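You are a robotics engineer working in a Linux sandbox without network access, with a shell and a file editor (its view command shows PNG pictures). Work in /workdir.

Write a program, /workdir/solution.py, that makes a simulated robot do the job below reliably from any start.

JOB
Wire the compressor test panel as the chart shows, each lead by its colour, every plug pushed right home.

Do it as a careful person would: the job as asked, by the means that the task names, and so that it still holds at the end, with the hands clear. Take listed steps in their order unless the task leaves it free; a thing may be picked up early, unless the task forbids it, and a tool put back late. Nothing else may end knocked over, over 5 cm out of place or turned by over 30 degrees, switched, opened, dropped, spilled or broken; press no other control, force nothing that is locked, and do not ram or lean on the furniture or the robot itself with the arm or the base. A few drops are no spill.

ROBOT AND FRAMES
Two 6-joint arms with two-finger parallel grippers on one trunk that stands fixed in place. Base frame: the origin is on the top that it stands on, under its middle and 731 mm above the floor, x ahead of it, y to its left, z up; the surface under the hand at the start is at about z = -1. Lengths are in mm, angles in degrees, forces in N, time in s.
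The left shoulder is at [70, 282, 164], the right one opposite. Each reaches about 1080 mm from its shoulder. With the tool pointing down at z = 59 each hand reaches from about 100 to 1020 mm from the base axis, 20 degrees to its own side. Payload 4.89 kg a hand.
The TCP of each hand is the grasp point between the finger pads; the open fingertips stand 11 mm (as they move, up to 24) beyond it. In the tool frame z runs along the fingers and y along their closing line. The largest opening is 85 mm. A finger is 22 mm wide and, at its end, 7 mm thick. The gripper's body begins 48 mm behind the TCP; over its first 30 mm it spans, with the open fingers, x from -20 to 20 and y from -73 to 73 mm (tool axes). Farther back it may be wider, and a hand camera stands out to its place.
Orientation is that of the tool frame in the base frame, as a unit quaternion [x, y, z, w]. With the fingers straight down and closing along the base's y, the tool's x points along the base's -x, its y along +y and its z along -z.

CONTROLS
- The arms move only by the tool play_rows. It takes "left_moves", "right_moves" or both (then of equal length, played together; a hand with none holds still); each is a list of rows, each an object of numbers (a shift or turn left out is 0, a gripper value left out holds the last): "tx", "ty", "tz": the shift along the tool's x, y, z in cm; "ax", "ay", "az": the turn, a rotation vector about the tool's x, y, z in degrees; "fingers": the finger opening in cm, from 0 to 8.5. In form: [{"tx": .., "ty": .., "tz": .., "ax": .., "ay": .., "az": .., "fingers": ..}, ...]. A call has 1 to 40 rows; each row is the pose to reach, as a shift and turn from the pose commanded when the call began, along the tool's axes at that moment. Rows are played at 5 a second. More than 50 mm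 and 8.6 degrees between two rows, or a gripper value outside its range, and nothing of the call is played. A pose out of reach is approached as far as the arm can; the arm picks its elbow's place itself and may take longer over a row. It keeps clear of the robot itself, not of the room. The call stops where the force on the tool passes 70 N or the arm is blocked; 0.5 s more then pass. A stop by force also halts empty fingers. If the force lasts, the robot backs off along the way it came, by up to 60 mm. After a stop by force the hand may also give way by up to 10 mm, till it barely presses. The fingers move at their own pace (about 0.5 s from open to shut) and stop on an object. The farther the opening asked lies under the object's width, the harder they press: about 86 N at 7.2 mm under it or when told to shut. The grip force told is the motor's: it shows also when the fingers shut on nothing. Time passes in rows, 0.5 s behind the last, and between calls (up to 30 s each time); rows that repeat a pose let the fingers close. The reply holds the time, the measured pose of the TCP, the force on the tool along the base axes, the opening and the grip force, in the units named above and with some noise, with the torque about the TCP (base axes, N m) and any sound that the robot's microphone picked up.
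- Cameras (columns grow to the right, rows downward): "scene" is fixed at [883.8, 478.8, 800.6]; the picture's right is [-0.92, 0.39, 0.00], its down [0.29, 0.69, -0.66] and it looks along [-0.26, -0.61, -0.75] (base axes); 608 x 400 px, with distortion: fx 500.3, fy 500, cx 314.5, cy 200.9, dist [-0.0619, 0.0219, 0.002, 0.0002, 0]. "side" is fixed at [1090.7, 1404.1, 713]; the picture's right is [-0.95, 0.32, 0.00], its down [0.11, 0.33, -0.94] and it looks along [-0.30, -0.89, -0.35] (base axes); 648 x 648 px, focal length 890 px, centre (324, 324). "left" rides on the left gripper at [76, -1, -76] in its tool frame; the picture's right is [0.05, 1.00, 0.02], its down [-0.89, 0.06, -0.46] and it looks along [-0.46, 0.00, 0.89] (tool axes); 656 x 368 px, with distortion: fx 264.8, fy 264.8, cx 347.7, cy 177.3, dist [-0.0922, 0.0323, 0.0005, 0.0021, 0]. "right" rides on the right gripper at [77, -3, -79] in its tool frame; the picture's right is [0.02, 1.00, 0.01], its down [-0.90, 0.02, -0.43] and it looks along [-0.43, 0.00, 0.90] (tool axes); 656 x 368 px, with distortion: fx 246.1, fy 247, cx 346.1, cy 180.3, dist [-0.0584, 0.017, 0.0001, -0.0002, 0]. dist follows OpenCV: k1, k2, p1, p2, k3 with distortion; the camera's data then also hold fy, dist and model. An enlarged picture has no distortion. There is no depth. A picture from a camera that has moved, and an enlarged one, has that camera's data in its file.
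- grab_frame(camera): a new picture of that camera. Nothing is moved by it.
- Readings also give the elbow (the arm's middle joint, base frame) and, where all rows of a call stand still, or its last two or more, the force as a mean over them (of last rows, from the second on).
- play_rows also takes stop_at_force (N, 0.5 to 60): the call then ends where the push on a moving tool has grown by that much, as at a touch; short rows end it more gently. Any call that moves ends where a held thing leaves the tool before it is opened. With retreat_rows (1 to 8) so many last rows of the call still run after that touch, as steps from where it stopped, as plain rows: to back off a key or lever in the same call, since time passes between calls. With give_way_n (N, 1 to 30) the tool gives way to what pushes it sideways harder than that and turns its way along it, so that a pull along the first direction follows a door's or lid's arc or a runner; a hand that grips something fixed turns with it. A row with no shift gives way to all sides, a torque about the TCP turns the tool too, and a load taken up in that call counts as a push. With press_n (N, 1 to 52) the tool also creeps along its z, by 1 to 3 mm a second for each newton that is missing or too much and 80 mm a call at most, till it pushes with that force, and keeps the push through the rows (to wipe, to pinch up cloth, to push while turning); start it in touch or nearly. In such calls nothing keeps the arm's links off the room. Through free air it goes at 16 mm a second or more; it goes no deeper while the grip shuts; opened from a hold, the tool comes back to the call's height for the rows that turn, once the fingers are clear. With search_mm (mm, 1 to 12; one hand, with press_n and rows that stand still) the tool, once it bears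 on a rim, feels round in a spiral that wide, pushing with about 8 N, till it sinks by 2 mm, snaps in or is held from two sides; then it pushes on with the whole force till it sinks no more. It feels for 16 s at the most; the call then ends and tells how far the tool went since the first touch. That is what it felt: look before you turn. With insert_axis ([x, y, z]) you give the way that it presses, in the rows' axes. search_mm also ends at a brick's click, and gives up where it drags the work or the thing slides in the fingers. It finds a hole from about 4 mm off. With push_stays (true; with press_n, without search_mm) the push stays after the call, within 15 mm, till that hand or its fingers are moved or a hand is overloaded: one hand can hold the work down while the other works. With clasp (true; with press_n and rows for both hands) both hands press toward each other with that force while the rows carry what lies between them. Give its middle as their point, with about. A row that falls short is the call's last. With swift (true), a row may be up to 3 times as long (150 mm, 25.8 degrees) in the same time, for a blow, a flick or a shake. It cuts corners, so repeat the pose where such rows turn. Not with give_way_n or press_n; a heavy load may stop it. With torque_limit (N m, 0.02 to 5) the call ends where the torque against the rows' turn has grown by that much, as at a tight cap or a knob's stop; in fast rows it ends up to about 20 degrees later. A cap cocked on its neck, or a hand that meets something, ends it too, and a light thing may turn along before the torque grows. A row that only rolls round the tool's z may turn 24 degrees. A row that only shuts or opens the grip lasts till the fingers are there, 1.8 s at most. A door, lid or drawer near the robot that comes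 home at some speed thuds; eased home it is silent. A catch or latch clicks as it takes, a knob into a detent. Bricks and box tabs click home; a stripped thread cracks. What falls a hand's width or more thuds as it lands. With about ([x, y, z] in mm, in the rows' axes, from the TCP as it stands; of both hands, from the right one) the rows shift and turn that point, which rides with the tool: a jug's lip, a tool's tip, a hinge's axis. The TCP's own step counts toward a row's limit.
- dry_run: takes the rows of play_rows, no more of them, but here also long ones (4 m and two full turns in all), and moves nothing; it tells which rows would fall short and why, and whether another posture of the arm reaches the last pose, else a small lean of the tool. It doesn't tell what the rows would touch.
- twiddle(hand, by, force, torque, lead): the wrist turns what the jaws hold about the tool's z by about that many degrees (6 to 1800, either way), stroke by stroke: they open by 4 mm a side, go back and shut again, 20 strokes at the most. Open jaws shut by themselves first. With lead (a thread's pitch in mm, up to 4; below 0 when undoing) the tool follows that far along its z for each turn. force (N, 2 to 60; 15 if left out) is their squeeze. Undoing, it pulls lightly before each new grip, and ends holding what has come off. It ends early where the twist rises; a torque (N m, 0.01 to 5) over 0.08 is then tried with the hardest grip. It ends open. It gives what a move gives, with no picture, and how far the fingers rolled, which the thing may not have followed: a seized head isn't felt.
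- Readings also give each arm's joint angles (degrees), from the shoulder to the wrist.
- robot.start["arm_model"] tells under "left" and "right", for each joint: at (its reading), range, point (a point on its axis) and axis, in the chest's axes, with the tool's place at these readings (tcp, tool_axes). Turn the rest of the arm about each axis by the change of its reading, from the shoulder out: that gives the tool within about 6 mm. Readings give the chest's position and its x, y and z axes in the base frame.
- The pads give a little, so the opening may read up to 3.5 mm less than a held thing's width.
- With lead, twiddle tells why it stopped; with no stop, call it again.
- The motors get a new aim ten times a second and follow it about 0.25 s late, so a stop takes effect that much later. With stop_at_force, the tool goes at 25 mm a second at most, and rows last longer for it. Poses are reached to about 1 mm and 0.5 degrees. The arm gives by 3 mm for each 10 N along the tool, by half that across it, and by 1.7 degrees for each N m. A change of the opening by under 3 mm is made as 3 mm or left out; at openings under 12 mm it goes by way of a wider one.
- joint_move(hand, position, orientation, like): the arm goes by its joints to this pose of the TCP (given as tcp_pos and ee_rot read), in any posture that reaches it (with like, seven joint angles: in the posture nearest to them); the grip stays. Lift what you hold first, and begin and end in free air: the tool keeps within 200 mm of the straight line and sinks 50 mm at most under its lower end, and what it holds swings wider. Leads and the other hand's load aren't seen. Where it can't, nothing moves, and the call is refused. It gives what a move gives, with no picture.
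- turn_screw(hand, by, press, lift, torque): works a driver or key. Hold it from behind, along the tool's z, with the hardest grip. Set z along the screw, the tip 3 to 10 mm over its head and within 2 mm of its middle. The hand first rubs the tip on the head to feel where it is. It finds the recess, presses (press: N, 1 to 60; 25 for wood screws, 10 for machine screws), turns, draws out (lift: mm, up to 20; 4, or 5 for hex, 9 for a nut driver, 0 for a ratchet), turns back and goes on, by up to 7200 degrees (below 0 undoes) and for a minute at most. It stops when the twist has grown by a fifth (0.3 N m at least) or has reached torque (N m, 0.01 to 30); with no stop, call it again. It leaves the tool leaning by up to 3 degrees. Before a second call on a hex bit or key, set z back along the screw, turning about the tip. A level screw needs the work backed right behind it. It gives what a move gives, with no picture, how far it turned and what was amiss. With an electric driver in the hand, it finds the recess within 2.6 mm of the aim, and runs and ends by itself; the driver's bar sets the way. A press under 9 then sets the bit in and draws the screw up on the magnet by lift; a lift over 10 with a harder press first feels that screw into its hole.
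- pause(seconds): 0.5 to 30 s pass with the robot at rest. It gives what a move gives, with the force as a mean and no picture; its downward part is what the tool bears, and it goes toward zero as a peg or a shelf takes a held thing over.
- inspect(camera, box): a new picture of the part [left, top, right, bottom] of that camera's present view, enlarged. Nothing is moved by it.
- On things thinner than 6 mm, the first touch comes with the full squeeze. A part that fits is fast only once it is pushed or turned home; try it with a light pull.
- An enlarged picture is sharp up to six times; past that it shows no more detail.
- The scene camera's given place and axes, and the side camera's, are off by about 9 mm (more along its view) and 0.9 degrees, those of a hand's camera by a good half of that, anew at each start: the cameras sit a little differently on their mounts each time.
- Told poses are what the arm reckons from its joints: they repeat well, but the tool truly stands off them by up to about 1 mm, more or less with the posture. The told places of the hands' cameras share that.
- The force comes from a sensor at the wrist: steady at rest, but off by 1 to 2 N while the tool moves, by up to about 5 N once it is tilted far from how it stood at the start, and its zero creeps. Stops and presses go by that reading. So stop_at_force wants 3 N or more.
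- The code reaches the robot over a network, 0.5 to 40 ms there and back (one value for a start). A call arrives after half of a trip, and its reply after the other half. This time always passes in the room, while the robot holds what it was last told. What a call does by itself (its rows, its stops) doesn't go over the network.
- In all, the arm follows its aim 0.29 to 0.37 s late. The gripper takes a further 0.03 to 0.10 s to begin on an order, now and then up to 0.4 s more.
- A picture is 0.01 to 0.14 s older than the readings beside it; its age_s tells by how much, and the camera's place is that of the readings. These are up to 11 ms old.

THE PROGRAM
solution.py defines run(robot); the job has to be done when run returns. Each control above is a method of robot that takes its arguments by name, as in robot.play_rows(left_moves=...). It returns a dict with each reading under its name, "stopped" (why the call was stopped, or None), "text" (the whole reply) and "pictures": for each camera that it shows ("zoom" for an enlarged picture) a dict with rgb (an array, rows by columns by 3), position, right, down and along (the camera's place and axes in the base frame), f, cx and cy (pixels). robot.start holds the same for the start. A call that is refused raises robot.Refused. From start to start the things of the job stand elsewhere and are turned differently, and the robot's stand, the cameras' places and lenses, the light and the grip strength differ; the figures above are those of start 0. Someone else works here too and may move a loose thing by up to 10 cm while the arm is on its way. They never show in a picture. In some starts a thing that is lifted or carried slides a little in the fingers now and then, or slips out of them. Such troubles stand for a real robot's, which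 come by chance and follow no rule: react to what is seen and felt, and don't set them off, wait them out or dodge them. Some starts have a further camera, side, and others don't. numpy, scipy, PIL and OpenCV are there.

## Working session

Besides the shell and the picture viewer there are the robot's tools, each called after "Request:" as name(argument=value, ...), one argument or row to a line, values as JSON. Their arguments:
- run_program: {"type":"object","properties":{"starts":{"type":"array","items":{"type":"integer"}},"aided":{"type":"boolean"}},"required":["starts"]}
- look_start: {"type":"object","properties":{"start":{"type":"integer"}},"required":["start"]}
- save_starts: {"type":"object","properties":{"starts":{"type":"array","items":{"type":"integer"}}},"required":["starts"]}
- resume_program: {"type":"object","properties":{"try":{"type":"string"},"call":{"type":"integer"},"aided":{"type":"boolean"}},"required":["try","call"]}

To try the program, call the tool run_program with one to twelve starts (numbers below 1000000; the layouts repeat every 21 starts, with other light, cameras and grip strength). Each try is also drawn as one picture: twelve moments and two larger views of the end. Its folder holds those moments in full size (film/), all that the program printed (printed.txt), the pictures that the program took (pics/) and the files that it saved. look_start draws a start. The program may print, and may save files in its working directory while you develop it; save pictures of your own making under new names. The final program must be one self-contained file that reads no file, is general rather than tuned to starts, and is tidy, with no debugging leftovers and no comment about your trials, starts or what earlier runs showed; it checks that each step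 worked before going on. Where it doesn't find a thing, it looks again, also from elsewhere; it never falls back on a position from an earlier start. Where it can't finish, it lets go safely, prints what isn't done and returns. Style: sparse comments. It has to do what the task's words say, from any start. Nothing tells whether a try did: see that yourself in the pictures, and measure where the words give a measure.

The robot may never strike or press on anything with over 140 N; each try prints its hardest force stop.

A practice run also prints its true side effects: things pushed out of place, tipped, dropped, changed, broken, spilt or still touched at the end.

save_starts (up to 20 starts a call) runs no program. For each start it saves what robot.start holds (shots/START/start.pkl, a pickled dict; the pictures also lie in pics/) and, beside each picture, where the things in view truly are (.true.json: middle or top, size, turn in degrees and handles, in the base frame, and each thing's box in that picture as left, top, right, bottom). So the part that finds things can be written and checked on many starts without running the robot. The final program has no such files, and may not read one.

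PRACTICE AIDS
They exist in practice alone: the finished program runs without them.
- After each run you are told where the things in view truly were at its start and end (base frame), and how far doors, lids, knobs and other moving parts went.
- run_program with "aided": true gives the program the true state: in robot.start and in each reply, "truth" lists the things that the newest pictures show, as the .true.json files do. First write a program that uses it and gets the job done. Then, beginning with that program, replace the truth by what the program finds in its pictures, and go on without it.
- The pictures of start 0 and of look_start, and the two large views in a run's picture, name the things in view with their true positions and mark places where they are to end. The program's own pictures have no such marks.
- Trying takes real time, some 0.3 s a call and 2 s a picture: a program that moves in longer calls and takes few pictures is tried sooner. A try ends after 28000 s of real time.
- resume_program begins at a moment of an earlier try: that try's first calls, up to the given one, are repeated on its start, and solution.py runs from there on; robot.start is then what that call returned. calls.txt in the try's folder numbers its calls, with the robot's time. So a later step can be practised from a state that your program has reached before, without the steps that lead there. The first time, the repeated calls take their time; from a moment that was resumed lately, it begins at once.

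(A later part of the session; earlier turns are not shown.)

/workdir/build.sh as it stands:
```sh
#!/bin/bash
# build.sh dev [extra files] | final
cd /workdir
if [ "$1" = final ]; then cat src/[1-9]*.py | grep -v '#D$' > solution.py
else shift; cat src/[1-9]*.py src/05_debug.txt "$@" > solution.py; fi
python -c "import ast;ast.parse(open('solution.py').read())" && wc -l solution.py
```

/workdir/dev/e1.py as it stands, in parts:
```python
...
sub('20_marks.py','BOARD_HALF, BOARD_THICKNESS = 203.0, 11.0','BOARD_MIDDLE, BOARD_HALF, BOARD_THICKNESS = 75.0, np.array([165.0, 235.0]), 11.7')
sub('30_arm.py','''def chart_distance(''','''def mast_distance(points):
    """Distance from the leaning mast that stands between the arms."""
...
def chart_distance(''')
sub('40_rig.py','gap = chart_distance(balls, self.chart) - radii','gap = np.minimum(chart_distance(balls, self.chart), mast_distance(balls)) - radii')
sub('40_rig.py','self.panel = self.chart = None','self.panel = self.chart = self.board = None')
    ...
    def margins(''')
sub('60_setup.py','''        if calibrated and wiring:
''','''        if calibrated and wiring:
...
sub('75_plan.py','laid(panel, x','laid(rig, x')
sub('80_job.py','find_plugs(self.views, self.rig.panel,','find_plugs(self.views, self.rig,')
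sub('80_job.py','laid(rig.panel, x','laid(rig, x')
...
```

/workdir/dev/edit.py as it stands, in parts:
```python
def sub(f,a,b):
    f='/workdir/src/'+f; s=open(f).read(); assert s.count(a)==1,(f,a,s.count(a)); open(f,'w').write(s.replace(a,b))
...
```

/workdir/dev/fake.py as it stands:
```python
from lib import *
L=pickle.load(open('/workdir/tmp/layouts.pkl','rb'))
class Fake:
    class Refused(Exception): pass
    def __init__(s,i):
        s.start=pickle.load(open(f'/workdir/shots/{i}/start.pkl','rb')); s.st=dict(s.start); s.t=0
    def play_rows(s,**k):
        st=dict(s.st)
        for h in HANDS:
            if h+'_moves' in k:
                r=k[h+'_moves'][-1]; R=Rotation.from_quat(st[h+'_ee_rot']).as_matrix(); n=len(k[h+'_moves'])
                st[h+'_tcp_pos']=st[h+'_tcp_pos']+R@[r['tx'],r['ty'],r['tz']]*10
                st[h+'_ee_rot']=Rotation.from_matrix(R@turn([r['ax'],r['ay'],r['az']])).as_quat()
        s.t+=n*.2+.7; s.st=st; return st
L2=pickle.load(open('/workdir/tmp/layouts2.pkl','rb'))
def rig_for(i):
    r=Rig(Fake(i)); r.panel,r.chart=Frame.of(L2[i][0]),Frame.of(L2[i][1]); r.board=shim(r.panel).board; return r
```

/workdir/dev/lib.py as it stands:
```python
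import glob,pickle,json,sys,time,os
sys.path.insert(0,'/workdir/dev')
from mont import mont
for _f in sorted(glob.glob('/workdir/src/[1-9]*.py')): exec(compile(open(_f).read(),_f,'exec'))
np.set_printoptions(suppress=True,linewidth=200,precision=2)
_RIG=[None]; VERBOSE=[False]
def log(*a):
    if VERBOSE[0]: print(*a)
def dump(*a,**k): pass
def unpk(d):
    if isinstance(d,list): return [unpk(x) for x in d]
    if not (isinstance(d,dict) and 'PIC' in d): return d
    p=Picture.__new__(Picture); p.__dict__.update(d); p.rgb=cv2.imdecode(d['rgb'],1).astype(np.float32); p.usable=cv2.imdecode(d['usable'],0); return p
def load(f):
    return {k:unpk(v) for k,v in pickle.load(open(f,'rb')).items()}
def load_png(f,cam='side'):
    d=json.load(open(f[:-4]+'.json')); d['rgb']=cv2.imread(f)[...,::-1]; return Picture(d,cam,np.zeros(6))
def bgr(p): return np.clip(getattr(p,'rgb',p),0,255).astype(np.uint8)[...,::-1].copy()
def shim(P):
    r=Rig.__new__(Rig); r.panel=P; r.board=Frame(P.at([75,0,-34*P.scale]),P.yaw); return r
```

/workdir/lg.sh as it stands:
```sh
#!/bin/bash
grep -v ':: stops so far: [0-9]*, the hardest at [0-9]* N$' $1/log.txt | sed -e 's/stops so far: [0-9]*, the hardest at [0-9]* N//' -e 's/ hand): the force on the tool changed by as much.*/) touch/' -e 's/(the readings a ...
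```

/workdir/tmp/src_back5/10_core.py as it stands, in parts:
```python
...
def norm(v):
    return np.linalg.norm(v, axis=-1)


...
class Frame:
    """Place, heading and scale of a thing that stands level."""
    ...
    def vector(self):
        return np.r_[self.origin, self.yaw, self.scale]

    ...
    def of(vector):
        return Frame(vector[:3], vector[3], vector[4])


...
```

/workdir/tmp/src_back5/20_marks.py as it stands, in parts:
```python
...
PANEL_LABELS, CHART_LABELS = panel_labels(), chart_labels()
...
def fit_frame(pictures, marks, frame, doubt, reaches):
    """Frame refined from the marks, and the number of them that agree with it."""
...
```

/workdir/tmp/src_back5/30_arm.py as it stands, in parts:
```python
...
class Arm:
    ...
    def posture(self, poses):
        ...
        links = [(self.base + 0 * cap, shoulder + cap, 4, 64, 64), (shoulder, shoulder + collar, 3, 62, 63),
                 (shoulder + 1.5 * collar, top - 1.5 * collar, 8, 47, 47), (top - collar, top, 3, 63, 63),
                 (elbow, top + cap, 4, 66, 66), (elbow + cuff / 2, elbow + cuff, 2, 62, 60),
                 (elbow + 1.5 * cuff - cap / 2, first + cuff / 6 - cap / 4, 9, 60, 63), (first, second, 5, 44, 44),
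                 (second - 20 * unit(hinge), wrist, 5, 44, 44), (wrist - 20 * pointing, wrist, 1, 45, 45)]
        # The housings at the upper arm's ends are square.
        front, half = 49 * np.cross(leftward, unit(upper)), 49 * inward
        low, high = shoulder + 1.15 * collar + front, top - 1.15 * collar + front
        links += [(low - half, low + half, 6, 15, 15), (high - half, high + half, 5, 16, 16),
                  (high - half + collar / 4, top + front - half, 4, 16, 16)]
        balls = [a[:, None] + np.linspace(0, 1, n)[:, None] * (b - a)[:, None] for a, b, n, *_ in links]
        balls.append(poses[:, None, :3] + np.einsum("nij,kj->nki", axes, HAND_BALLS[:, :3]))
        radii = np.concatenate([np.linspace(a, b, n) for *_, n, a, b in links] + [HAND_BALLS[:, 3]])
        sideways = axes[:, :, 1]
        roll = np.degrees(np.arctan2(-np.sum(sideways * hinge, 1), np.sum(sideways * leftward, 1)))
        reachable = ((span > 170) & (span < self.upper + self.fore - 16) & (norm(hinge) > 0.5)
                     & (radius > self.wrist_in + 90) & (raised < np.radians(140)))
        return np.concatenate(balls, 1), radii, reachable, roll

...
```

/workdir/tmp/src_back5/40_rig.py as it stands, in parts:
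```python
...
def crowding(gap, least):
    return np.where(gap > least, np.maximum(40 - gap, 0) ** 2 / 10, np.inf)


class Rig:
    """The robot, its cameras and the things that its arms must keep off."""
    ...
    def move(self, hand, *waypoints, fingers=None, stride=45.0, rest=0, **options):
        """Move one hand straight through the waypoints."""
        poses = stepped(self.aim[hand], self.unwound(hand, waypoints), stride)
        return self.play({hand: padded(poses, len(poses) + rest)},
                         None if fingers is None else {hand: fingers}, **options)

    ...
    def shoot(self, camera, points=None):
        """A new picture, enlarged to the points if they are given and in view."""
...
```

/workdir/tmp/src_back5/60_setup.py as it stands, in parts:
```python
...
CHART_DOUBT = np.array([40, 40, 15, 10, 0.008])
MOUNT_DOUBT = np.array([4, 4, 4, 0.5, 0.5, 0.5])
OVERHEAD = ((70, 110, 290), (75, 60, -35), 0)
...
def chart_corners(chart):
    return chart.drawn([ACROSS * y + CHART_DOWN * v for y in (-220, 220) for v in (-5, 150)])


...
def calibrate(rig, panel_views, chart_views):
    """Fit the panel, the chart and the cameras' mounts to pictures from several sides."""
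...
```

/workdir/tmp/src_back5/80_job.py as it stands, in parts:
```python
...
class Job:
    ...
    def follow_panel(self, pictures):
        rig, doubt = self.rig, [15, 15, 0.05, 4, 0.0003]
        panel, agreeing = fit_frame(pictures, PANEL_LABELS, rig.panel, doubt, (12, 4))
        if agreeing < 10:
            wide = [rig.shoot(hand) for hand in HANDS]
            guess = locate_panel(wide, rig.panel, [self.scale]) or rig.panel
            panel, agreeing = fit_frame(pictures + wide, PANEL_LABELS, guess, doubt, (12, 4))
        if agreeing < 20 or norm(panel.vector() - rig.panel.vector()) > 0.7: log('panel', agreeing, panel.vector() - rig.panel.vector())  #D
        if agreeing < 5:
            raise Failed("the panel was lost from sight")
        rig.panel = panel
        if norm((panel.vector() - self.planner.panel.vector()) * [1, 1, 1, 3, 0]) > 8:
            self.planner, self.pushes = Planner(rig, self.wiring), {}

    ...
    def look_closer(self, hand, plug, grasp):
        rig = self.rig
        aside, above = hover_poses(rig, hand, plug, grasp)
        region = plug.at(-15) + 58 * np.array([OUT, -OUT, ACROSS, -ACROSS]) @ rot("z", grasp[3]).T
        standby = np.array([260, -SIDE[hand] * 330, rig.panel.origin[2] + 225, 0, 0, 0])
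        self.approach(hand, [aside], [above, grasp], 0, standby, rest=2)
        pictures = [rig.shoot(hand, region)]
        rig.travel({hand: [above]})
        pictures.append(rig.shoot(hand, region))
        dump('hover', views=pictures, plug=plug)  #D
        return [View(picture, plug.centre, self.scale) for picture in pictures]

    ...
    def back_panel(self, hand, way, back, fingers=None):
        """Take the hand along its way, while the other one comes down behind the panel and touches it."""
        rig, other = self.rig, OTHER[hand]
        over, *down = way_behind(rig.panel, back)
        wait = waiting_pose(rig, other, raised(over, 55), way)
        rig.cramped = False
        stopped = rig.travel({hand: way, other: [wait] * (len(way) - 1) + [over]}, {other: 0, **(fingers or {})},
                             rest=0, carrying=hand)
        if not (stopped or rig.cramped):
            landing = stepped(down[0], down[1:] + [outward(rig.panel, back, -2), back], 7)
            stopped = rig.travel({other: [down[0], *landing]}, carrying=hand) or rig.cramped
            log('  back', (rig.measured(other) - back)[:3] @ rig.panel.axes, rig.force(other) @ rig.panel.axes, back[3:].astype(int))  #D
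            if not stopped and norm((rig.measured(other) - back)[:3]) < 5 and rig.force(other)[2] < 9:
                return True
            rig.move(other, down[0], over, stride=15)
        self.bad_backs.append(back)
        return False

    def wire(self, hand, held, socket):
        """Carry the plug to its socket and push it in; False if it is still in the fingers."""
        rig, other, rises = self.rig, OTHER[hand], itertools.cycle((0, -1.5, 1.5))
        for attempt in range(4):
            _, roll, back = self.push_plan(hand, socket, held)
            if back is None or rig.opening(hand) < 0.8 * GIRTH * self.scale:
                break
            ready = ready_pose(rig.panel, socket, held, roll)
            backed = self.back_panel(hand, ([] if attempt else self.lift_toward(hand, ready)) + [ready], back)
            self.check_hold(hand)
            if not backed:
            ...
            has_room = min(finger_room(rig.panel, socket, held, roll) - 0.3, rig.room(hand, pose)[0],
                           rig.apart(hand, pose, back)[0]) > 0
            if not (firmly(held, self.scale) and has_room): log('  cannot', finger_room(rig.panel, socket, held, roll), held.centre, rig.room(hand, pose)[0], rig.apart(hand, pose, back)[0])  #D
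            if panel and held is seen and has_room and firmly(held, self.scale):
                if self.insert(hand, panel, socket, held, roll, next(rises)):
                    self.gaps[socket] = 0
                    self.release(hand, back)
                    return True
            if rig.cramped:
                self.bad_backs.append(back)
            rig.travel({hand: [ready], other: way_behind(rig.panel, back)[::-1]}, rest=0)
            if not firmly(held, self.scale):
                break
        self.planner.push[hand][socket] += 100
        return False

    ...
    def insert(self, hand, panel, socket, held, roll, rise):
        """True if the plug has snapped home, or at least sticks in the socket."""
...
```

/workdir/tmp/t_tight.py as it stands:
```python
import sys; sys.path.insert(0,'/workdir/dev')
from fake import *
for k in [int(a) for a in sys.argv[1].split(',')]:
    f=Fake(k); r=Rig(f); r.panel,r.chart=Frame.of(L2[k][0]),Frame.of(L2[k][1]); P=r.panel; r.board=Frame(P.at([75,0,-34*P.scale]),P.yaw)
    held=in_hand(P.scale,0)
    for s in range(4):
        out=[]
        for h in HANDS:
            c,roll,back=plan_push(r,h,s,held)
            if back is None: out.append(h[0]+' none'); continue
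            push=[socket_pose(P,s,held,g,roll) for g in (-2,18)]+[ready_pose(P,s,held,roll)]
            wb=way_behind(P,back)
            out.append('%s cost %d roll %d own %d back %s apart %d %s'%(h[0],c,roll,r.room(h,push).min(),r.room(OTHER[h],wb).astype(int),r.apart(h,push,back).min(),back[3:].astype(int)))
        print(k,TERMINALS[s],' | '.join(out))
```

```bash
cd /workdir/dev && python - <<'EOF'
from edit import *
sub('30_arm.py','''        links += [(low - half, low + half, 6, 15, 15), (high - half, high + half, 5, 16, 16),
                  (high - half + collar / 4, top + front - half, 4, 16, 16)]
''','''        links += [(low - half, low + half, 6, 15, 15), (low - half - collar / 2, low + half - collar / 2, 5, 17, 17),
                  (high - half, high + half, 5, 16, 16), (high - half + collar / 4, top + front - half, 4, 16, 16)]
''')
sub('40_rig.py','''np.maximum(40 - gap, 0) ** 2 / 10, np.inf)''','''np.maximum(40 - gap, 0) ** 2 / 10 + np.maximum(14 - gap, 0) ** 2, np.inf)''')
EOF
python ../tmp/t_tight.py 12,13,15 | cut -c1-150
```

```text
12 C l cost 381 roll 0 own 17 back [46 29 19 12] apart 13 [-36 -41 -11] | r none
12 R l cost 431 roll -40 own 84 back [25 25 18 10] apart 17 [ 23 -11 -14] | r none
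12 S l cost 355 roll -40 own 91 back [24 24 19 11] apart 18 [ 23  -1 -15] | r none
12 T1 l cost 264 roll -40 own 96 back [23 23 19 16] apart 34 [53  9 -9] | r none
13 C l cost 458 roll -40 own 87 back [13 13 11  8] apart 15 [53  0 -7] | r none
13 R l cost 289 roll -40 own 89 back [19 19 17 14] apart 22 [53  0 -7] | r none
13 S l cost 276 roll -40 own 92 back [18 18 15 13] apart 34 [53  9 -9] | r none
13 T1 l cost 198 roll -30 own 94 back [17 17 14 12] apart 31 [ 53  18 -10] | r none
15 C l cost 548 roll 0 own 7 back [40 29 17 10] apart 12 [-38 -32 -11] | r none
15 R l cost 393 roll 0 own 38 back [45 30 20 12] apart 11 [-38 -32 -11] | r none
15 S l cost 381 roll 10 own 30 back [45 29 19 12] apart 9 [-38 -32 -11] | r none
15 T1 l cost 294 roll -40 own 96 back [19 20 17 14] apart 26 [51  8 -9] | r none
```

```bash
cd /workdir/dev && python - <<'EOF'
from edit import *
sub('60_setup.py','''MOUNT_DOUBT =''','''SLIDE_DOUBT = np.array([15, 15, 0.05, 4, 0.0003])
MOUNT_DOUBT =''')
sub('80_job.py','''        rig, doubt = self.rig, [15, 15, 0.05, 4, 0.0003]
        panel, agreeing = fit_frame(pictures, PANEL_LABELS, rig.panel, doubt, (12, 4))
''','''        rig = self.rig
        panel, agreeing = fit_frame(pictures, PANEL_LABELS, rig.panel, SLIDE_DOUBT, (12, 4))
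''')
sub('80_job.py','''PANEL_LABELS, guess, doubt, (12, 4))''','''PANEL_LABELS, guess, SLIDE_DOUBT, (12, 4))''')
sub('80_job.py','''            rig.move(other, down[0], over, stride=15)
        self.bad_backs.append(back)
        return False
''','''            rig.move(other, down[0], over, stride=15)
        self.avoid(back)
        return False

    def avoid(self, back):
        """Give up a pose behind the panel, and see whether the chart was nudged on the way there."""
        rig = self.rig
        self.bad_backs.append(back)
        picture = rig.shoot("scene", chart_corners(rig.chart))
        chart, agreeing = fit_frame([picture], CHART_LABELS, rig.chart, SLIDE_DOUBT, (22, 8))
        log('  chart', agreeing, chart.vector() - rig.chart.vector())  #D
        if agreeing >= 6 and norm(chart_corners(chart) - chart_corners(rig.chart)).max() > 5:
            rig.chart = chart
''')
sub('80_job.py','''            if rig.cramped:
                self.bad_backs.append(back)
''','''            if rig.cramped:
                self.avoid(back)
''')
EOF
cat > ../tmp/t_chartfollow.py <<'EOF'
import sys; sys.path.insert(0,'/workdir/dev')
from lib import *
g=np.random.default_rng(0)
for d in sorted(glob.glob('/workdir/runs/037_start*')):
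    D=pickle.load(open(sorted(glob.glob(d+'/d002*'))[0],'rb'))
    S=load(d+'/d001_setup.pkl')
    r=Rig.__new__(Rig); r.panel,r.chart=Frame.of(S['panel']),Frame.of(S['chart'])
    cams=set(p.camera for p in S['cal']+S['cp']); r.fix={c:np.zeros(6) for c in cams}
    for p in S['cal']+S['cp']: p.fix=r.fix[p.camera]
    calibrate(r,S['cal'],S['cp'][-3:])
    p=S['cp'][-3]; out=[]
    for k in range(3):
        v=r.chart.vector()+np.r_[g.normal(size=2)*7,0,g.normal()*2,0]*(k>0)
        c,a=fit_frame([p],CHART_LABELS,Frame.of(v),SLIDE_DOUBT,(22,8))
        out.append((a,(c.vector()-r.chart.vector())[[0,1,3]].round(1)))
    print(d[-11:],p.camera,out)
EOF
python ../tmp/t_chartfollow.py
```

```text
037_start42 scene [(0, array([0., 0., 0.])), (0, array([ 0.7, -3.7,  0.7])), (0, array([ 9.1,  6.6, -1.4]))]
037_start54 scene [(17, array([-0.2, -0. ,  0.1])), (17, array([-0.2,  0. ,  0.1])), (17, array([-0.2, -0. ,  0.1]))]
037_start61 scene [(0, array([0., 0., 0.])), (0, array([ 9.6, -4.7,  0.7])), (1, array([ 4.8,  2.3, -1.7]))]
037_start67 scene [(7, array([0.1, 0. , 0. ])), (7, array([0.1, 0. , 0. ])), (7, array([0.1, 0. , 0. ]))]
037_start70 scene [(10, array([0.2, 0. , 0. ])), (10, array([0.2, 0. , 0. ])), (10, array([0.2, 0. , 0. ]))]
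037_start72 scene [(8, array([0.2, 0.2, 0.1])), (8, array([0.2, 0.2, 0.1])), (8, array([0.2, 0.2, 0.1]))]
037_start73 scene [(8, array([ 0.1, -0.1,  0. ])), (8, array([ 0.1, -0.1,  0.1])), (8, array([ 0.2, -0.1,  0.1]))]
037_start76 scene [(16, array([-0.1, -0.2,  0.1])), (16, array([-0.1, -0.2,  0.1])), (16, array([-0.1, -0.2,  0.1]))]
037_start78 scene [(17, array([-0. ,  0.1,  0. ])), (17, array([-0. ,  0.1,  0. ])), (17, array([-0. ,  0.1,  0. ]))]
```

```bash
cd /workdir/dev && (timeout 560 python t_flow.py 12,13,15,4,9 > ../tmp/f1.txt 2>&1 & timeout 560 python t_flow.py 18,6,5,8,14,3 > ../tmp/f2.txt 2>&1; wait); cat ../tmp/f1.txt ../tmp/f2.txt | cut -c1-600
```

```text
  attempts 113
12 cpu 56 sim 360 whi/l>460 blu/l>360 red/lR red/lT2A bla/lC bla/lT1 yel/lS yel/lHERM blu/lT2B blu/lCOM whi/lFAN whi/lM
13 cpu 47 sim 358 whi/l>460 blu/l>350 red/lT2A red/lR bla/lC bla/lT1 yel/lS yel/lHERM blu/lT2B blu/lCOM whi/lFAN whi/lM
15 cpu 45 sim 359 whi/l>460 blu/l>360 red/lR red/lT2A bla/lC bla/lT1 yel/lS yel/lHERM blu/lT2B blu/lCOM whi/lFAN whi/lM
4 cpu 46 sim 365 whi/l>460 blu/l>360 red/lR red/lT2A bla/lC bla/lT1 yel/lS yel/lHERM blu/lT2B blu/rCOM whi/lFAN whi/rM
9 cpu 42 sim 364 whi/l>280 blu/l>460 red/lR red/lT2A bla/lC bla/lT1 yel/lS yel/lHERM blu/lT2B blu/rCOM whi/rFAN whi/rM
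18 cpu 51 sim 372 bla/l>-290 yel/l>-310 !['wire', 'back_panel', 'travel'][  19 -500   73  500   40] !['wire', 'insert', 'move'][  23 -500   72  500   29] !['wire', 'release'][  19 -500   73  500   29] whi/rM whi/rFAN blu/rCOM blu/rT2B yel/lHERM yel/rS red/lT2A red/lR bla/lT1 bla/lC
  attempts 105
6 cpu 41 sim 378 whi/l>270 blu/l>-290 red/lR red/rT2A bla/lC bla/rT1 yel/lS yel/rHERM blu/lT2B blu/rCOM whi/rFAN whi/rM
  attempts 462
5 cpu 52 sim 388 whi/l>280 blu/l>-280 red/lR red/rT2A bla/lC bla/rT1 yel/lS yel/rHERM blu/lT2B blu/rCOM whi/rFAN whi/rM
8 cpu 49 sim 361 bla/l>-300 yel/l>250 whi/rM whi/rFAN blu/rCOM blu/rT2B yel/rHERM yel/rS red/rT2A red/rR bla/lT1 bla/rC
14 cpu 44 sim 364 bla/r>-290 yel/l>280 whi/rM whi/rFAN blu/rCOM blu/rT2B yel/lHERM yel/lS red/rT2A red/lR bla/rT1 bla/lC
3 cpu 40 sim 358 bla/l>460 yel/l>280 whi/rM whi/rFAN blu/rCOM blu/rT2B yel/rHERM yel/rS red/rT2A red/lR bla/lC bla/rT1
```

```bash
cd /workdir && ./build.sh final && python - <<'EOF'
import ast,re
src=open('/workdir/solution.py').read()
tree=ast.parse(src)
names=set()
for n in ast.walk(tree):
    if isinstance(n,(ast.FunctionDef,ast.ClassDef)): names.add(n.name)
    if isinstance(n,ast.Name) and isinstance(n.ctx,ast.Store): names.add(n.id)
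    if isinstance(n,ast.Attribute) and isinstance(n.ctx,ast.Store): names.add(n.attr)
    if isinstance(n,ast.arg): names.add(n.arg)
print([n for n in names if len(re.findall(r'\b%s\b'%n,src))<2])
for f in ast.walk(tree):
    if isinstance(f,ast.FunctionDef):
        st={n.id for n in ast.walk(f) if isinstance(n,ast.Name) and isinstance(n.ctx,ast.Store)}|{a.arg for a in f.args.args}
        ld={n.id for n in ast.walk(f) if isinstance(n,ast.Name) and isinstance(n.ctx,ast.Load)}
        if st-ld-{'_','self'}: print(f.name,st-ld-{'_','self'})
print(max(len(l) for l in src.splitlines()),sum(len(l)>120 for l in src.splitlines()))
EOF
./build.sh dev
```

```text
2025 solution.py
['LANDING']
121 2
2078 solution.py
```

```bash
cd /workdir && sed -i '/^LANDING = /d' src/80_job.py && ./build.sh final && awk 'length>120{print FILENAME": "FNR": "$0}' solution.py; ./build.sh dev
```

```text
2024 solution.py
solution.py: 738: PLUG_NOSE = (flank((11.25, 5.1), (7.5, 5.1), 2), arc(11.25, 5.1, (-20, -40, -58, -75, -90)), arc(11.25, 2.1, (-30, -90)))
solution.py: 1676:         blocked = self.planner.blocked(None, self.loops(), {} if move.landing is None else {held.colour: [move.landing]})
2077 solution.py
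```

Request:
run_program(
  starts=[85,86,87,89,92,95,97,98,99],
)

```text
start 85: the program ran to its end; ended at 653 s after 341 calls; force stops 1, the hardest at 70 N; side effects: none; picture: runs/038_start85/film.png
truly, at the start (base frame, mm): black test lead middle [591.0, 75.0, 13.0]; black bullet plug middle [505.0, 37.0, 16.0], turned 121.0 degrees; black bullet plug middle [487.0, 73.0, 16.0], turned 99.0 degrees; red test lead middle [646.0, -174.0, 15.0]; red bullet plug middle [590.0, -234.0, 16.0], turned 104.0 degrees; red bullet plug middle [553.0, -231.0, 16.0], turned 137.0 degrees; yellow test lead middle [584.0, 179.0, 13.0]; yellow bullet plug middle [533.0, 119.0, 16.0], turned 147.0 degrees; yellow bullet plug middle [489.0, 119.0, 16.0], turned 125.0 degrees; blue test lead middle [634.0, -132.0, 14.0]; blue bullet plug middle [558.0, -136.0, 16.0], turned 95.0 degrees; blue bullet plug middle [538.0, -183.0, 16.0], turned 132.0 degrees; white test lead middle [580.0, -46.0, 13.0]; white bullet plug middle [492.0, -101.0, 16.0], turned 93.0 degrees; white bullet plug middle [490.0, -48.0, 16.0], turned 134.0 degrees; compressor test panel middle [413.0, -57.0, 47.0], turned 99.0 degrees
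truly, at the end (base frame, mm): black test lead middle [574.0, -149.0, 36.0]; black bullet plug middle [475.0, -111.0, 53.0], turned -82.0 degrees; black bullet plug middle [495.0, -235.0, 53.0], turned 98.0 degrees; red test lead middle [571.0, -124.0, 31.0]; red bullet plug middle [490.0, -200.0, 53.0], turned 98.0 degrees; red bullet plug middle [471.0, -75.0, 52.0], turned 98.0 degrees; yellow test lead middle [554.0, -53.0, 41.0]; yellow bullet plug middle [457.0, 15.0, 52.0], turned -82.0 degrees; yellow bullet plug middle [485.0, -165.0, 53.0], turned 99.0 degrees; blue test lead middle [547.0, 28.0, 38.0]; blue bullet plug middle [451.0, 50.0, 53.0], turned -81.0 degrees; blue bullet plug middle [465.0, -40.0, 53.0], turned 99.0 degrees; white test lead middle [532.0, 128.0, 28.0]; white bullet plug middle [446.0, 85.0, 53.0], turned 99.0 degrees; white bullet plug middle [437.0, 140.0, 53.0], turned 99.0 degrees; compressor test panel middle [412.0, -56.0, 47.0], turned 99.0 degrees
Trying again: a lead slipped out of the fingers
Trying again: the fingers did not get hold of the white lead
All plugs are home.

start 86: the program ran to its end; ended at 594 s after 322 calls; force stops 0; side effects: none; picture: runs/038_start86/film.png
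truly, at the start (base frame, mm): black test lead middle [654.0, 137.0, 9.0]; black bullet plug middle [578.0, 89.0, 12.0], turned 121.0 degrees; black bullet plug middle [548.0, 135.0, 12.0], turned 108.0 degrees; red test lead middle [625.0, -141.0, 9.0]; red bullet plug middle [524.0, -188.0, 12.0], turned 110.0 degrees; red bullet plug middle [537.0, -124.0, 12.0], turned 93.0 degrees; yellow test lead middle [629.0, 242.0, 7.0]; yellow bullet plug middle [550.0, 174.0, 12.0], turned 103.0 degrees; yellow bullet plug middle [543.0, 220.0, 12.0], turned 133.0 degrees; blue test lead middle [601.0, -48.0, 9.0]; blue bullet plug middle [511.0, -123.0, 12.0], turned 149.0 degrees; blue bullet plug middle [566.0, -90.0, 12.0], turned 138.0 degrees; white test lead middle [635.0, 28.0, 9.0]; white bullet plug middle [520.0, 14.0, 12.0], turned 96.0 degrees; white bullet plug middle [563.0, 51.0, 12.0], turned 89.0 degrees; wiring job board middle [547.0, 15.0, 0.0], turned 95.0 degrees
truly, at the end (base frame, mm): black test lead middle [582.0, -97.0, 24.0]; black bullet plug middle [497.0, -160.0, 45.0], turned 95.0 degrees; black bullet plug middle [487.0, -47.0, 45.0], turned 95.0 degrees; red test lead middle [579.0, -61.0, 25.0]; red bullet plug middle [494.0, -128.0, 45.0], turned 95.0 degrees; red bullet plug middle [484.0, -15.0, 45.0], turned 94.0 degrees; yellow test lead middle [569.0, -4.0, 25.0]; yellow bullet plug middle [491.0, -96.0, 45.0], turned 95.0 degrees; yellow bullet plug middle [477.0, 66.0, 45.0], turned 95.0 degrees; blue test lead middle [565.0, 81.0, 23.0]; blue bullet plug middle [482.0, 17.0, 44.0], turned 96.0 degrees; blue bullet plug middle [475.0, 98.0, 45.0], turned 95.0 degrees; white test lead middle [560.0, 173.0, 27.0]; white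 bullet plug middle [472.0, 129.0, 45.0], turned 95.0 degrees; white bullet plug middle [468.0, 179.0, 45.0], turned 95.0 degrees; compressor test panel middle [434.0, 5.0, 40.0], turned 95.0 degrees
All plugs are home.

start 87: the program ran to its end; ended at 691 s after 348 calls; force stops 0; side effects: none; picture: runs/038_start87/film.png
truly, at the start (base frame, mm): black test lead middle [610.0, 108.0, 9.0]; black bullet plug middle [551.0, 68.0, 13.0], turned 97.0 degrees; black bullet plug middle [482.0, 123.0, 13.0], turned 88.0 degrees; red test lead middle [637.0, -209.0, 9.0]; red bullet plug middle [593.0, -166.0, 13.0], turned 29.0 degrees; red bullet plug middle [533.0, -212.0, 13.0], turned 49.0 degrees; yellow test lead middle [566.0, 241.0, 6.0]; yellow bullet plug middle [522.0, 166.0, 13.0], turned 116.0 degrees; yellow bullet plug middle [490.0, 171.0, 13.0], turned 156.0 degrees; blue test lead middle [616.0, -27.0, 10.0]; blue bullet plug middle [589.0, -107.0, 13.0], turned 137.0 degrees; blue bullet plug middle [545.0, -113.0, 13.0], turned 152.0 degrees; white test lead middle [592.0, -15.0, 9.0]; white bullet plug middle [504.0, -45.0, 13.0], turned 50.0 degrees; white bullet plug middle [501.0, -2.0, 13.0], turned 120.0 degrees; compressor test panel middle [433.0, -31.0, 44.0], turned 102.0 degrees
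truly, at the end (base frame, mm): black test lead middle [584.0, -119.0, 35.0]; black bullet plug middle [528.0, -204.0, 49.0], turned 103.0 degrees; black bullet plug middle [501.0, -81.0, 49.0], turned -75.0 degrees; red test lead middle [595.0, -99.0, 32.0]; red bullet plug middle [493.0, -47.0, 49.0], turned 102.0 degrees; red bullet plug middle [520.0, -170.0, 49.0], turned -77.0 degrees; yellow test lead middle [574.0, -32.0, 33.0]; yellow bullet plug middle [474.0, 42.0, 49.0], turned 102.0 degrees; yellow bullet plug middle [513.0, -135.0, 49.0], turned -79.0 degrees; blue test lead middle [557.0, 49.0, 28.0]; blue bullet plug middle [466.0, 76.0, 49.0], turned 102.0 degrees; blue bullet plug middle [486.0, -12.0, 49.0], turned 103.0 degrees; white test lead middle [540.0, 173.0, 27.0]; white bullet plug middle [459.0, 111.0, 49.0], turned 102.0 degrees; white bullet plug middle [447.0, 165.0, 49.0], turned 102.0 degrees; compressor test panel middle [435.0, -31.0, 44.0], turned 102.0 degrees
All plugs are home.

start 89: the program ran to its end; ended at 688 s after 356 calls; force stops 0; side effects: none; picture: runs/038_start89/film.png
truly, at the start (base frame, mm): black test lead middle [415.0, 108.0, 11.0]; black bullet plug middle [352.0, -1.0, 13.0], turned 139.0 degrees; black bullet plug middle [341.0, 89.0, 13.0], turned 150.0 degrees; red test lead middle [572.0, -120.0, 10.0]; red bullet plug middle [512.0, -192.0, 13.0], turned 131.0 degrees; red bullet plug middle [487.0, -178.0, 13.0], turned 127.0 degrees; yellow test lead middle [382.0, 182.0, 9.0]; yellow bullet plug middle [326.0, 158.0, 15.0], turned 82.0 degrees; yellow bullet plug middle [277.0, 140.0, 13.0], turned 126.0 degrees; blue test lead middle [522.0, -83.0, 10.0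]; blue bullet plug middle [443.0, -153.0, 13.0], turned 115.0 degrees; blue bullet plug middle [447.0, -125.0, 13.0], turned 126.0 degrees; white test lead middle [448.0, 33.0, 10.0]; white bullet plug middle [401.0, -81.0, 13.0], turned 162.0 degrees; white bullet plug middle [352.0, 40.0, 13.0], turned 129.0 degrees; compressor test panel middle [316.0, -90.0, 43.0], turned 123.0 degrees
truly, at the end (base frame, mm): black test lead middle [502.0, -114.0, 25.0]; black bullet plug middle [460.0, -214.0, 48.0], turned 123.0 degrees; black bullet plug middle [393.0, -112.0, 48.0], turned 123.0 degrees; red test lead middle [485.0, -88.0, 26.0]; red bullet plug middle [441.0, -186.0, 48.0], turned 123.0 degrees; red bullet plug middle [374.0, -84.0, 48.0], turned 122.0 degrees; yellow test lead middle [447.0, -41.0, 30.0]; yellow bullet plug middle [421.0, -157.0, 48.0], turned 123.0 degrees; yellow bullet plug middle [326.0, -10.0, 48.0], turned 121.0 degrees; blue test lead middle [406.0, 20.0, 30.0]; blue bullet plug middle [307.0, 18.0, 48.0], turned 122.0 degrees; blue bullet plug middle [355.0, -55.0, 48.0], turned 123.0 degrees; white test lead middle [348.0, 129.0, 35.0]; white bullet plug middle [259.0, 93.0, 48.0], turned -57.0 degrees; white bullet plug middle [289.0, 48.0, 48.0], turned 123.0 degrees; compressor test panel middle [315.0, -90.0, 43.0], turned 123.0 degrees
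Trying again: the white lead is out of reach
Trying again: the white lead is out of reach
Trying again: the white lead is out of reach
Trying again: the white lead is out of reach
Trying again: the white lead is out of reach
All plugs are home.

start 92: the program ran to its end; ended at 601 s after 320 calls; force stops 0; side effects: none; picture: runs/038_start92/film.png
truly, at the start (base frame, mm): black test lead middle [427.0, 139.0, 14.0]; black bullet plug middle [366.0, 62.0, 17.0], turned 100.0 degrees; black bullet plug middle [328.0, 121.0, 17.0], turned 106.0 degrees; red test lead middle [576.0, -99.0, 14.0]; red bullet plug middle [488.0, -150.0, 17.0], turned 115.0 degrees; red bullet plug middle [491.0, -124.0, 17.0], turned 127.0 degrees; yellow test lead middle [339.0, 185.0, 15.0]; yellow bullet plug middle [247.0, 189.0, 17.0], turned 104.0 degrees; yellow bullet plug middle [257.0, 142.0, 17.0], turned 123.0 degrees; blue test lead middle [537.0, 2.0, 14.0]; blue bullet plug middle [490.0, -60.0, 17.0], turned 121.0 degrees; blue bullet plug middle [453.0, -69.0, 17.0], turned 134.0 degrees; white test lead middle [475.0, 87.0, 17.0]; white bullet plug middle [418.0, 30.0, 17.0], turned 117.0 degrees; white bullet plug middle [425.0, -2.0, 18.0], turned 149.0 degrees; compressor test panel middle [309.0, -58.0, 45.0], turned 130.0 degrees
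truly, at the end (base frame, mm): black test lead middle [492.0, -68.0, 38.0]; black bullet plug middle [383.0, -74.0, 50.0], turned 128.0 degrees; black bullet plug middle [453.0, -162.0, 50.0], turned -50.0 degrees; red test lead middle [467.0, -34.0, 31.0]; red bullet plug middle [433.0, -137.0, 49.0], turned 129.0 degrees; red bullet plug middle [364.0, -50.0, 49.0], turned 129.0 degrees; yellow test lead middle [420.0, 0.0, 32.0]; yellow bullet plug middle [315.0, 13.0, 49.0], turned 128.0 degrees; yellow bullet plug middle [414.0, -112.0, 49.0], turned 128.0 degrees; blue test lead middle [382.0, 60.0, 29.0]; blue bullet plug middle [295.0, 37.0, 49.0], turned 127.0 degrees; blue bullet plug middle [345.0, -25.0, 49.0], turned 129.0 degrees; white test lead middle [324.0, 147.0, 31.0]; white bullet plug middle [276.0, 61.0, 49.0], turned 128.0 degrees; white bullet plug middle [246.0, 100.0, 49.0], turned 128.0 degrees; compressor test panel middle [312.0, -60.0, 45.0], turned 128.0 degrees
All plugs are home.

start 95: the program ran to its end; ended at 645 s after 327 calls; force stops 0; side effects: none; picture: runs/038_start95/film.png
truly, at the start (base frame, mm): black test lead middle [599.0, 43.0, 16.0]; black bullet plug middle [527.0, -19.0, 17.0], turned 125.0 degrees; black bullet plug middle [503.0, 21.0, 17.0], turned 94.0 degrees; red test lead middle [576.0, -348.0, 10.0]; red bullet plug middle [471.0, -310.0, 17.0], turned 65.0 degrees; red bullet plug middle [527.0, -285.0, 17.0], turned 30.0 degrees; yellow test lead middle [609.0, 71.0, 14.0]; yellow bullet plug middle [547.0, 79.0, 18.0], turned 46.0 degrees; yellow bullet plug middle [513.0, 55.0, 17.0], turned 97.0 degrees; blue test lead middle [597.0, -187.0, 16.0]; blue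 bullet plug middle [521.0, -190.0, 17.0], turned 59.0 degrees; blue bullet plug middle [502.0, -215.0, 17.0], turned 109.0 degrees; white test lead middle [558.0, -125.0, 14.0]; white bullet plug middle [461.0, -93.0, 17.0], turned 37.0 degrees; white bullet plug middle [488.0, -85.0, 17.0], turned 91.0 degrees; compressor test panel middle [392.0, -110.0, 44.0], turned 91.0 degrees
truly, at the end (base frame, mm): black test lead middle [518.0, -208.0, 37.0]; black bullet plug middle [431.0, -164.0, 48.0], turned -89.0 degrees; black bullet plug middle [432.0, -274.0, 49.0], turned 91.0 degrees; red test lead middle [522.0, -182.0, 29.0]; red bullet plug middle [432.0, -243.0, 48.0], turned 92.0 degrees; red bullet plug middle [430.0, -133.0, 49.0], turned 89.0 degrees; yellow test lead middle [505.0, -125.0, 34.0]; yellow bullet plug middle [429.0, -53.0, 49.0], turned -90.0 degrees; yellow bullet plug middle [432.0, -212.0, 49.0], turned 91.0 degrees; blue test lead middle [521.0, -54.0, 30.0]; blue bullet plug middle [430.0, -102.0, 49.0], turned 90.0 degrees; blue bullet plug middle [429.0, -22.0, 49.0], turned 90.0 degrees; white test lead middle [519.0, 24.0, 29.0]; white bullet plug middle [428.0, 9.0, 49.0], turned 91.0 degrees; white bullet plug middle [428.0, 57.0, 49.0], turned 91.0 degrees; compressor test panel middle [383.0, -109.0, 44.0], turned 91.0 degrees
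All plugs are home.

start 97: the program ran to its end; ended at 659 s after 327 calls; force stops 0; side effects: none; picture: runs/038_start97/film.png
truly, at the start (base frame, mm): black test lead middle [611.0, -91.0, 10.0]; black bullet plug middle [517.0, -97.0, 13.0], turned 68.0 degrees; black bullet plug middle [525.0, -45.0, 13.0], turned 113.0 degrees; red test lead middle [546.0, -347.0, 10.0]; red bullet plug middle [443.0, -342.0, 13.0], turned 75.0 degrees; red bullet plug middle [461.0, -323.0, 13.0], turned 87.0 degrees; yellow test lead middle [598.0, -29.0, 11.0]; yellow bullet plug middle [484.0, -5.0, 13.0], turned 87.0 degrees; yellow bullet plug middle [543.0, 22.0, 13.0], turned 72.0 degrees; blue test lead middle [563.0, -247.0, 10.0]; blue bullet plug middle [464.0, -250.0, 13.0], turned 76.0 degrees; blue bullet plug middle [472.0, -229.0, 13.0], turned 87.0 degrees; white test lead middle [557.0, -174.0, 10.0]; white bullet plug middle [459.0, -141.0, 13.0], turned 50.0 degrees; white bullet plug middle [484.0, -135.0, 13.0], turned 83.0 degrees; wiring chart middle [194.0, -126.0, 128.0], turned 82.0 degrees
truly, at the end (base frame, mm): black test lead middle [505.0, -271.0, 28.0]; black bullet plug middle [411.0, -310.0, 45.0], turned 84.0 degrees; black bullet plug middle [422.0, -198.0, 45.0], turned 86.0 degrees; red test lead middle [509.0, -238.0, 27.0]; red bullet plug middle [414.0, -278.0, 45.0], turned 85.0 degrees; red bullet plug middle [425.0, -168.0, 45.0], turned 84.0 degrees; yellow test lead middle [508.0, -171.0, 33.0]; yellow bullet plug middle [433.0, -88.0, 45.0], turned -95.0 degrees; yellow bullet plug middle [417.0, -247.0, 45.0], turned 85.0 degrees; blue test lead middle [521.0, -116.0, 26.0]; blue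 bullet plug middle [428.0, -136.0, 45.0], turned 84.0 degrees; blue bullet plug middle [435.0, -57.0, 45.0], turned 85.0 degrees; white test lead middle [531.0, -22.0, 31.0]; white bullet plug middle [438.0, -25.0, 45.0], turned 84.0 degrees; white bullet plug middle [444.0, 24.0, 46.0], turned 65.0 degrees; wiring chart middle [202.0, -125.0, 128.0], turned 83.0 degrees
All plugs are home.

start 98: the program ran to its end; ended at 583 s after 313 calls; force stops 0; side effects: none; picture: runs/038_start98/film.png
truly, at the start (base frame, mm): black test lead middle [667.0, 100.0, 11.0]; black bullet plug middle [563.0, 112.0, 15.0], turned 55.0 degrees; black bullet plug middle [592.0, 154.0, 15.0], turned 64.0 degrees; red test lead middle [616.0, -123.0, 11.0]; red bullet plug middle [568.0, -176.0, 15.0], turned 97.0 degrees; red bullet plug middle [489.0, -130.0, 15.0], turned 119.0 degrees; yellow test lead middle [647.0, 198.0, 11.0]; yellow bullet plug middle [520.0, 190.0, 15.0], turned 94.0 degrees; yellow bullet plug middle [603.0, 240.0, 15.0], turned 111.0 degrees; blue test lead middle [636.0, -48.0, 11.0]; blue bullet plug middle [573.0, -71.0, 15.0], turned 80.0 degrees; blue bullet plug middle [519.0, -63.0, 15.0], turned 124.0 degrees; white test lead middle [619.0, 38.0, 11.0]; white bullet plug middle [553.0, 35.0, 15.0], turned 46.0 degrees; white bullet plug middle [509.0, 91.0, 15.0], turned 65.0 degrees; blue shirt middle [326.0, -434.0, 43.0], its own corners (two of the hem, then the upper outer ends) [[326.0, -338.0, 5.0], [345.0, -446.0, 2.0], [202.0, -343.0, 13.0], [392.0, -369.0, 2.0]], the middle of its top edge [282.0, -541.0, 5.0], 12% lying open
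truly, at the end (base frame, mm): black test lead middle [568.0, -98.0, 35.0]; black bullet plug middle [485.0, -24.0, 49.0], turned 86.0 degrees; black bullet plug middle [478.0, -143.0, 49.0], turned -93.0 degrees; red test lead middle [574.0, -57.0, 28.0]; red bullet plug middle [480.0, -110.0, 49.0], turned 87.0 degrees; red bullet plug middle [487.0, 9.0, 49.0], turned 86.0 degrees; yellow test lead middle [565.0, 0.0, 36.0]; yellow bullet plug middle [493.0, 94.0, 49.0], turned 86.0 degrees; yellow bullet plug middle [482.0, -76.0, 49.0], turned 88.0 degrees; blue test lead middle [583.0, 77.0, 27.0]; blue bullet plug middle [489.0, 42.0, 49.0], turned 86.0 degrees; blue bullet plug middle [494.0, 128.0, 49.0], turned 87.0 degrees; white test lead middle [586.0, 189.0, 29.0]; white bullet plug middle [499.0, 213.0, 49.0], turned 86.0 degrees; white bullet plug middle [496.0, 162.0, 49.0], turned 87.0 degrees; compressor test panel middle [437.0, 38.0, 44.0], turned 87.0 degrees
All plugs are home.

start 99: the program ran to its end; ended at 592 s after 319 calls; force stops 0; side effects: none; picture: runs/038_start99/film.png
truly, at the start (base frame, mm): black test lead middle [611.0, -134.0, 7.0]; black bullet plug middle [515.0, -136.0, 11.0], turned 64.0 degrees; black bullet plug middle [535.0, -58.0, 11.0], turned 31.0 degrees; red test lead middle [556.0, -389.0, 7.0]; red bullet plug middle [485.0, -402.0, 11.0], turned 50.0 degrees; red bullet plug middle [449.0, -330.0, 11.0], turned 63.0 degrees; yellow test lead middle [581.0, -70.0, 8.0]; yellow bullet plug middle [486.0, -37.0, 11.0], turned 46.0 degrees; yellow bullet plug middle [512.0, -3.0, 11.0], turned 82.0 degrees; blue test lead middle [606.0, -257.0, 9.0]; blue bullet plug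 middle [529.0, -283.0, 11.0], turned 74.0 degrees; blue bullet plug middle [501.0, -260.0, 11.0], turned 116.0 degrees; white test lead middle [567.0, -187.0, 8.0]; white bullet plug middle [470.0, -194.0, 11.0], turned 61.0 degrees; white bullet plug middle [482.0, -116.0, 11.0], turned 83.0 degrees; compressor test panel middle [398.0, -175.0, 42.0], turned 81.0 degrees
truly, at the end (base frame, mm): black test lead middle [523.0, -318.0, 24.0]; black bullet plug middle [423.0, -369.0, 47.0], turned 82.0 degrees; black bullet plug middle [442.0, -245.0, 47.0], turned 81.0 degrees; red test lead middle [507.0, -282.0, 27.0]; red bullet plug middle [447.0, -210.0, 47.0], turned 82.0 degrees; red bullet plug middle [429.0, -334.0, 47.0], turned 82.0 degrees; yellow test lead middle [529.0, -220.0, 28.0]; yellow bullet plug middle [460.0, -120.0, 47.0], turned -97.0 degrees; yellow bullet plug middle [434.0, -299.0, 47.0], turned 82.0 degrees; blue test lead middle [543.0, -136.0, 29.0]; blue bullet plug middle [465.0, -85.0, 47.0], turned 81.0 degrees; blue bullet plug middle [452.0, -175.0, 47.0], turned 83.0 degrees; white test lead middle [568.0, -27.0, 36.0]; white bullet plug middle [479.0, 5.0, 48.0], turned -99.0 degrees; white bullet plug middle [471.0, -50.0, 48.0], turned 82.0 degrees; compressor test panel middle [398.0, -175.0, 42.0], turned 82.0 degrees
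All plugs are home.
```

```bash
cd /workdir; for s in 85 86 87 89 92 95 97 98 99; do echo "== $s snaps $(grep -c snap runs/038_start$s/log.txt)"; ./lg.sh runs/038_start$s 230 | grep -E "FAILED|cannot|AGAIN|seat|pull|landed|chart|::" | grep -v "heard: snap$"; done; ./lg.sh runs/038_start97 200 | tail -22
```

```text
== 85 snaps 10
83.5 :: stopped in row 3 (left) touch
130.0 :: stopped in row 4 (left) touch
159.1 :: heard: thud stopped in row 13 (right hand): the held thing left the tool; the commanded pose is now the measured one
159.1 FAILED a lead slipped out of the fingers
219.0 seat R red 0.64 1.24
254.5 seat R red 0.62 0.8
254.5 seat T2A red 0.66 0.77
304.3 seat R red 0.61 1.07
304.3 seat T2A red 0.67 0.88
343.1 seat R red 0.64 0.78
343.1 seat T2A red 0.66 0.54
392.4 seat R red 0.64 0.83
392.4 seat S yellow 0.71 1.05
392.4 seat T2A red 0.66 0.65
430.5 seat R red 0.65 0.66
430.5 seat S yellow 0.69 0.96
430.5 seat T2A red 0.65 0.58
482.2 seat R red 0.64 0.79
482.2 seat S yellow 0.72 0.77
482.2 seat T2A red 0.66 0.72
482.2 seat HERM yellow 0.67 0.59
520.2 seat R red 0.67 0.7
520.2 seat S yellow 0.66 0.74
548.8 :: stopped in row 11 (left) touch
548.8 landed [ 0.34 0.18 2.73 -0.18 -0.04 -0.22] [-0.3 -0.6 1.6] 26.0
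549.7 :: stopped in row 2 (left hand): the force on the tool passed its limit at 70 N 
554.2 FAILED the fingers did not get hold of the white lead
557.7 seat C black 0.59 0.62
557.7 seat R red 0.67 0.78
557.7 seat S yellow 0.66 0.72
557.7 seat T2A red 0.67 0.64
607.2 seat C black 0.53 0.7
607.2 seat R red 0.71 0.83
607.2 seat S yellow 0.65 0.73
642.9 seat C black 0.62 0.84
642.9 seat R red 0.7 0.91
642.9 seat S yellow 0.66 0.75
642.9 seat T2A red 0.65 0.52
642.9 seat HERM yellow 0.63 0.59
== 86 snaps 10
238.9 landed [-0.17 0.29 1.93 0.22 0.25 0.1 ] [-0.6 -1.8 5.7] 18.8
306.9 seat C black 0.26 2.12
437.3 cannot 0.0 [ 5.88 -0. 19.33] 72.92 26.0
== 87 snaps 10
82.9 :: stopped in row 4 (left) touch
== 89 snaps 10
193.7 seat R red 0.71 0.94
233.2 seat R red 0.7 0.78
288.4 seat C black 0.61 0.85
288.4 seat R red 0.7 0.99
331.0 seat C black 0.6 0.88
331.0 seat R red 0.72 0.97
331.0 seat T1 black 0.54 0.86
387.4 seat C black 0.56 0.84
387.4 seat R red 0.72 0.64
425.6 seat C black 0.56 0.84
425.6 seat R red 0.73 0.88
425.6 seat T1 black 0.54 0.53
480.7 seat C black 0.57 0.73
480.7 seat R red 0.72 0.82
480.7 seat T1 black 0.53 0.72
523.4 seat C black 0.59 0.99
523.4 seat R red 0.7 0.77
523.4 seat T1 black 0.55 0.68
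580.8 seat C black 0.57 0.79
580.8 seat R red 0.71 0.94
580.8 seat T1 black 0.56 0.77
580.8 FAILED the white lead is out of reach
593.4 seat C black 0.6 0.99
593.4 seat R red 0.68 0.92
593.4 seat FAN white 0.7 0.8
593.4 FAILED the white lead is out of reach
604.4 seat C black 0.55 0.66
604.4 seat R red 0.7 0.95
604.4 seat FAN white 0.69 0.68
604.4 FAILED the white lead is out of reach
615.5 seat C black 0.58 0.77
615.5 seat R red 0.71 0.88
615.5 FAILED the white lead is out of reach
627.6 seat C black 0.59 1.0
627.6 seat R red 0.7 0.87
627.6 seat T1 black 0.54 0.7
627.6 seat FAN white 0.69 0.71
627.6 FAILED the white lead is out of reach
639.6 seat C black 0.55 0.9
639.6 seat R red 0.69 0.96
639.6 seat T1 black 0.56 0.62
639.6 seat FAN white 0.69 0.7
677.1 seat C black 0.59 0.93
677.1 seat R red 0.72 0.74
== 92 snaps 10
129.5 :: stopped in row 4 (left) touch
368.8 seat HERM yellow 0.67 0.62
408.5 seat HERM yellow 0.68 0.64
461.4 seat HERM yellow 0.68 0.63
554.1 seat T1 black 0.41 -0.57
554.1 seat HERM yellow 0.69 0.6
591.8 seat T1 black 0.41 -0.58
591.8 seat HERM yellow 0.66 0.61
== 95 snaps 10
139.0 cannot 0.0 [ 5.89 -0. 17.79] 41.53 27.26
636.1 seat T1 black 0.45 -1.06
== 97 snaps 10
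250.7 :: the right forearm leant on something, up to 6 N
252.0 :: the right forearm leant on something, up to 5 N
611.2 seat T1 black 0.45 -0.92
650.2 seat C black 0.45 -1.07
650.2 seat T1 black 0.41 -1.3
== 98 snaps 10
148.2 :: stopped in row 4 (right) touch
== 99 snaps 10
45.7 seat HERM white 0.35 2.53
80.1 :: stopped in row 3 (left) touch
123.6 :: stopped in row 4 (left) touch
602.8 push 2 [-5.5 -1.68 -2.41] 3.17 [3.28 0.1 0.4 ] [23.11 0.12 0.7 ] [-26.43 -1.07 4.4 ] 91.9
605.0 :: heard: snap
605.0 push 3 [-9.48 -1.65 -3. ] -1.3 [-1.28 0.16 0.39] [22.96 0.61 2.3 ] [-30.15 -0.16 5.8 ] 91.5
611.2 seat T1 black 0.45 -0.92
611.2 loose whi0.91(105,212,-31,6)
611.2 grasp 152 white left 9 None 200.0 [105 212 -31] 8 plug 21.01 [10 -1 5] 23.01
622.9 close [('white', 0.87, 1), ('white', 0.86, 1), ('white', 0.86, 1), ('white', 0.86, 1)]
622.9 grasp 174 white left 9 None 200.0 [106 213 -31] 0 plug 47.72 [10 0 -1] 23.01
629.3 shut 10.33 [ 0.3 -0.1 0.5]
636.5 back [ 0.57 -0.58 0.69] [ 0.22 -0.18 -0.5 ] [54 19 -9]
636.5 held 0.83 [0.83 0. 0.57] -0.05 [ -5 -29 3]
636.5 local 3 [ 0.83 1.3 -0. 0.18 -0. ]
639.5 push 0 [2.5 0. 0. ] 6.01 [ 5.54 0.05 -0.37] [10.83 -0.7 -3.7 ] [-4.49 -1.26 1.1 ] 92.0
640.6 push 1 [-1.5 -0.21 -1.91] 6.02 [ 5.33 0.15 -0.33] [19.83 -0.28 -1. ] [-18.52 -0.79 2.8 ] 91.5
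641.7 push 2 [-5.5 -0.3 -3.01] 4.9 [4.12 0.18 0.1 ] [29.66 -0.08 -0.4 ] [-25.62 -1.11 4.1 ] 91.8
644.0 :: heard: snap
644.0 push 3 [-9.18 -0.32 -3.87] -0.51 [-0.5 0.2 0.11] [26.81 -1.68 2.2 ] [-35.19 -0.89 8.4 ] 91.7
650.2 panel 37 [-0.55 0.8 -0. 0.23 -0. ]
650.2 seat C black 0.45 -1.07
650.2 seat T1 black 0.41 -1.3
650.2 loose
659.5 withdrawn [([92.3]), ([63.62])]
```

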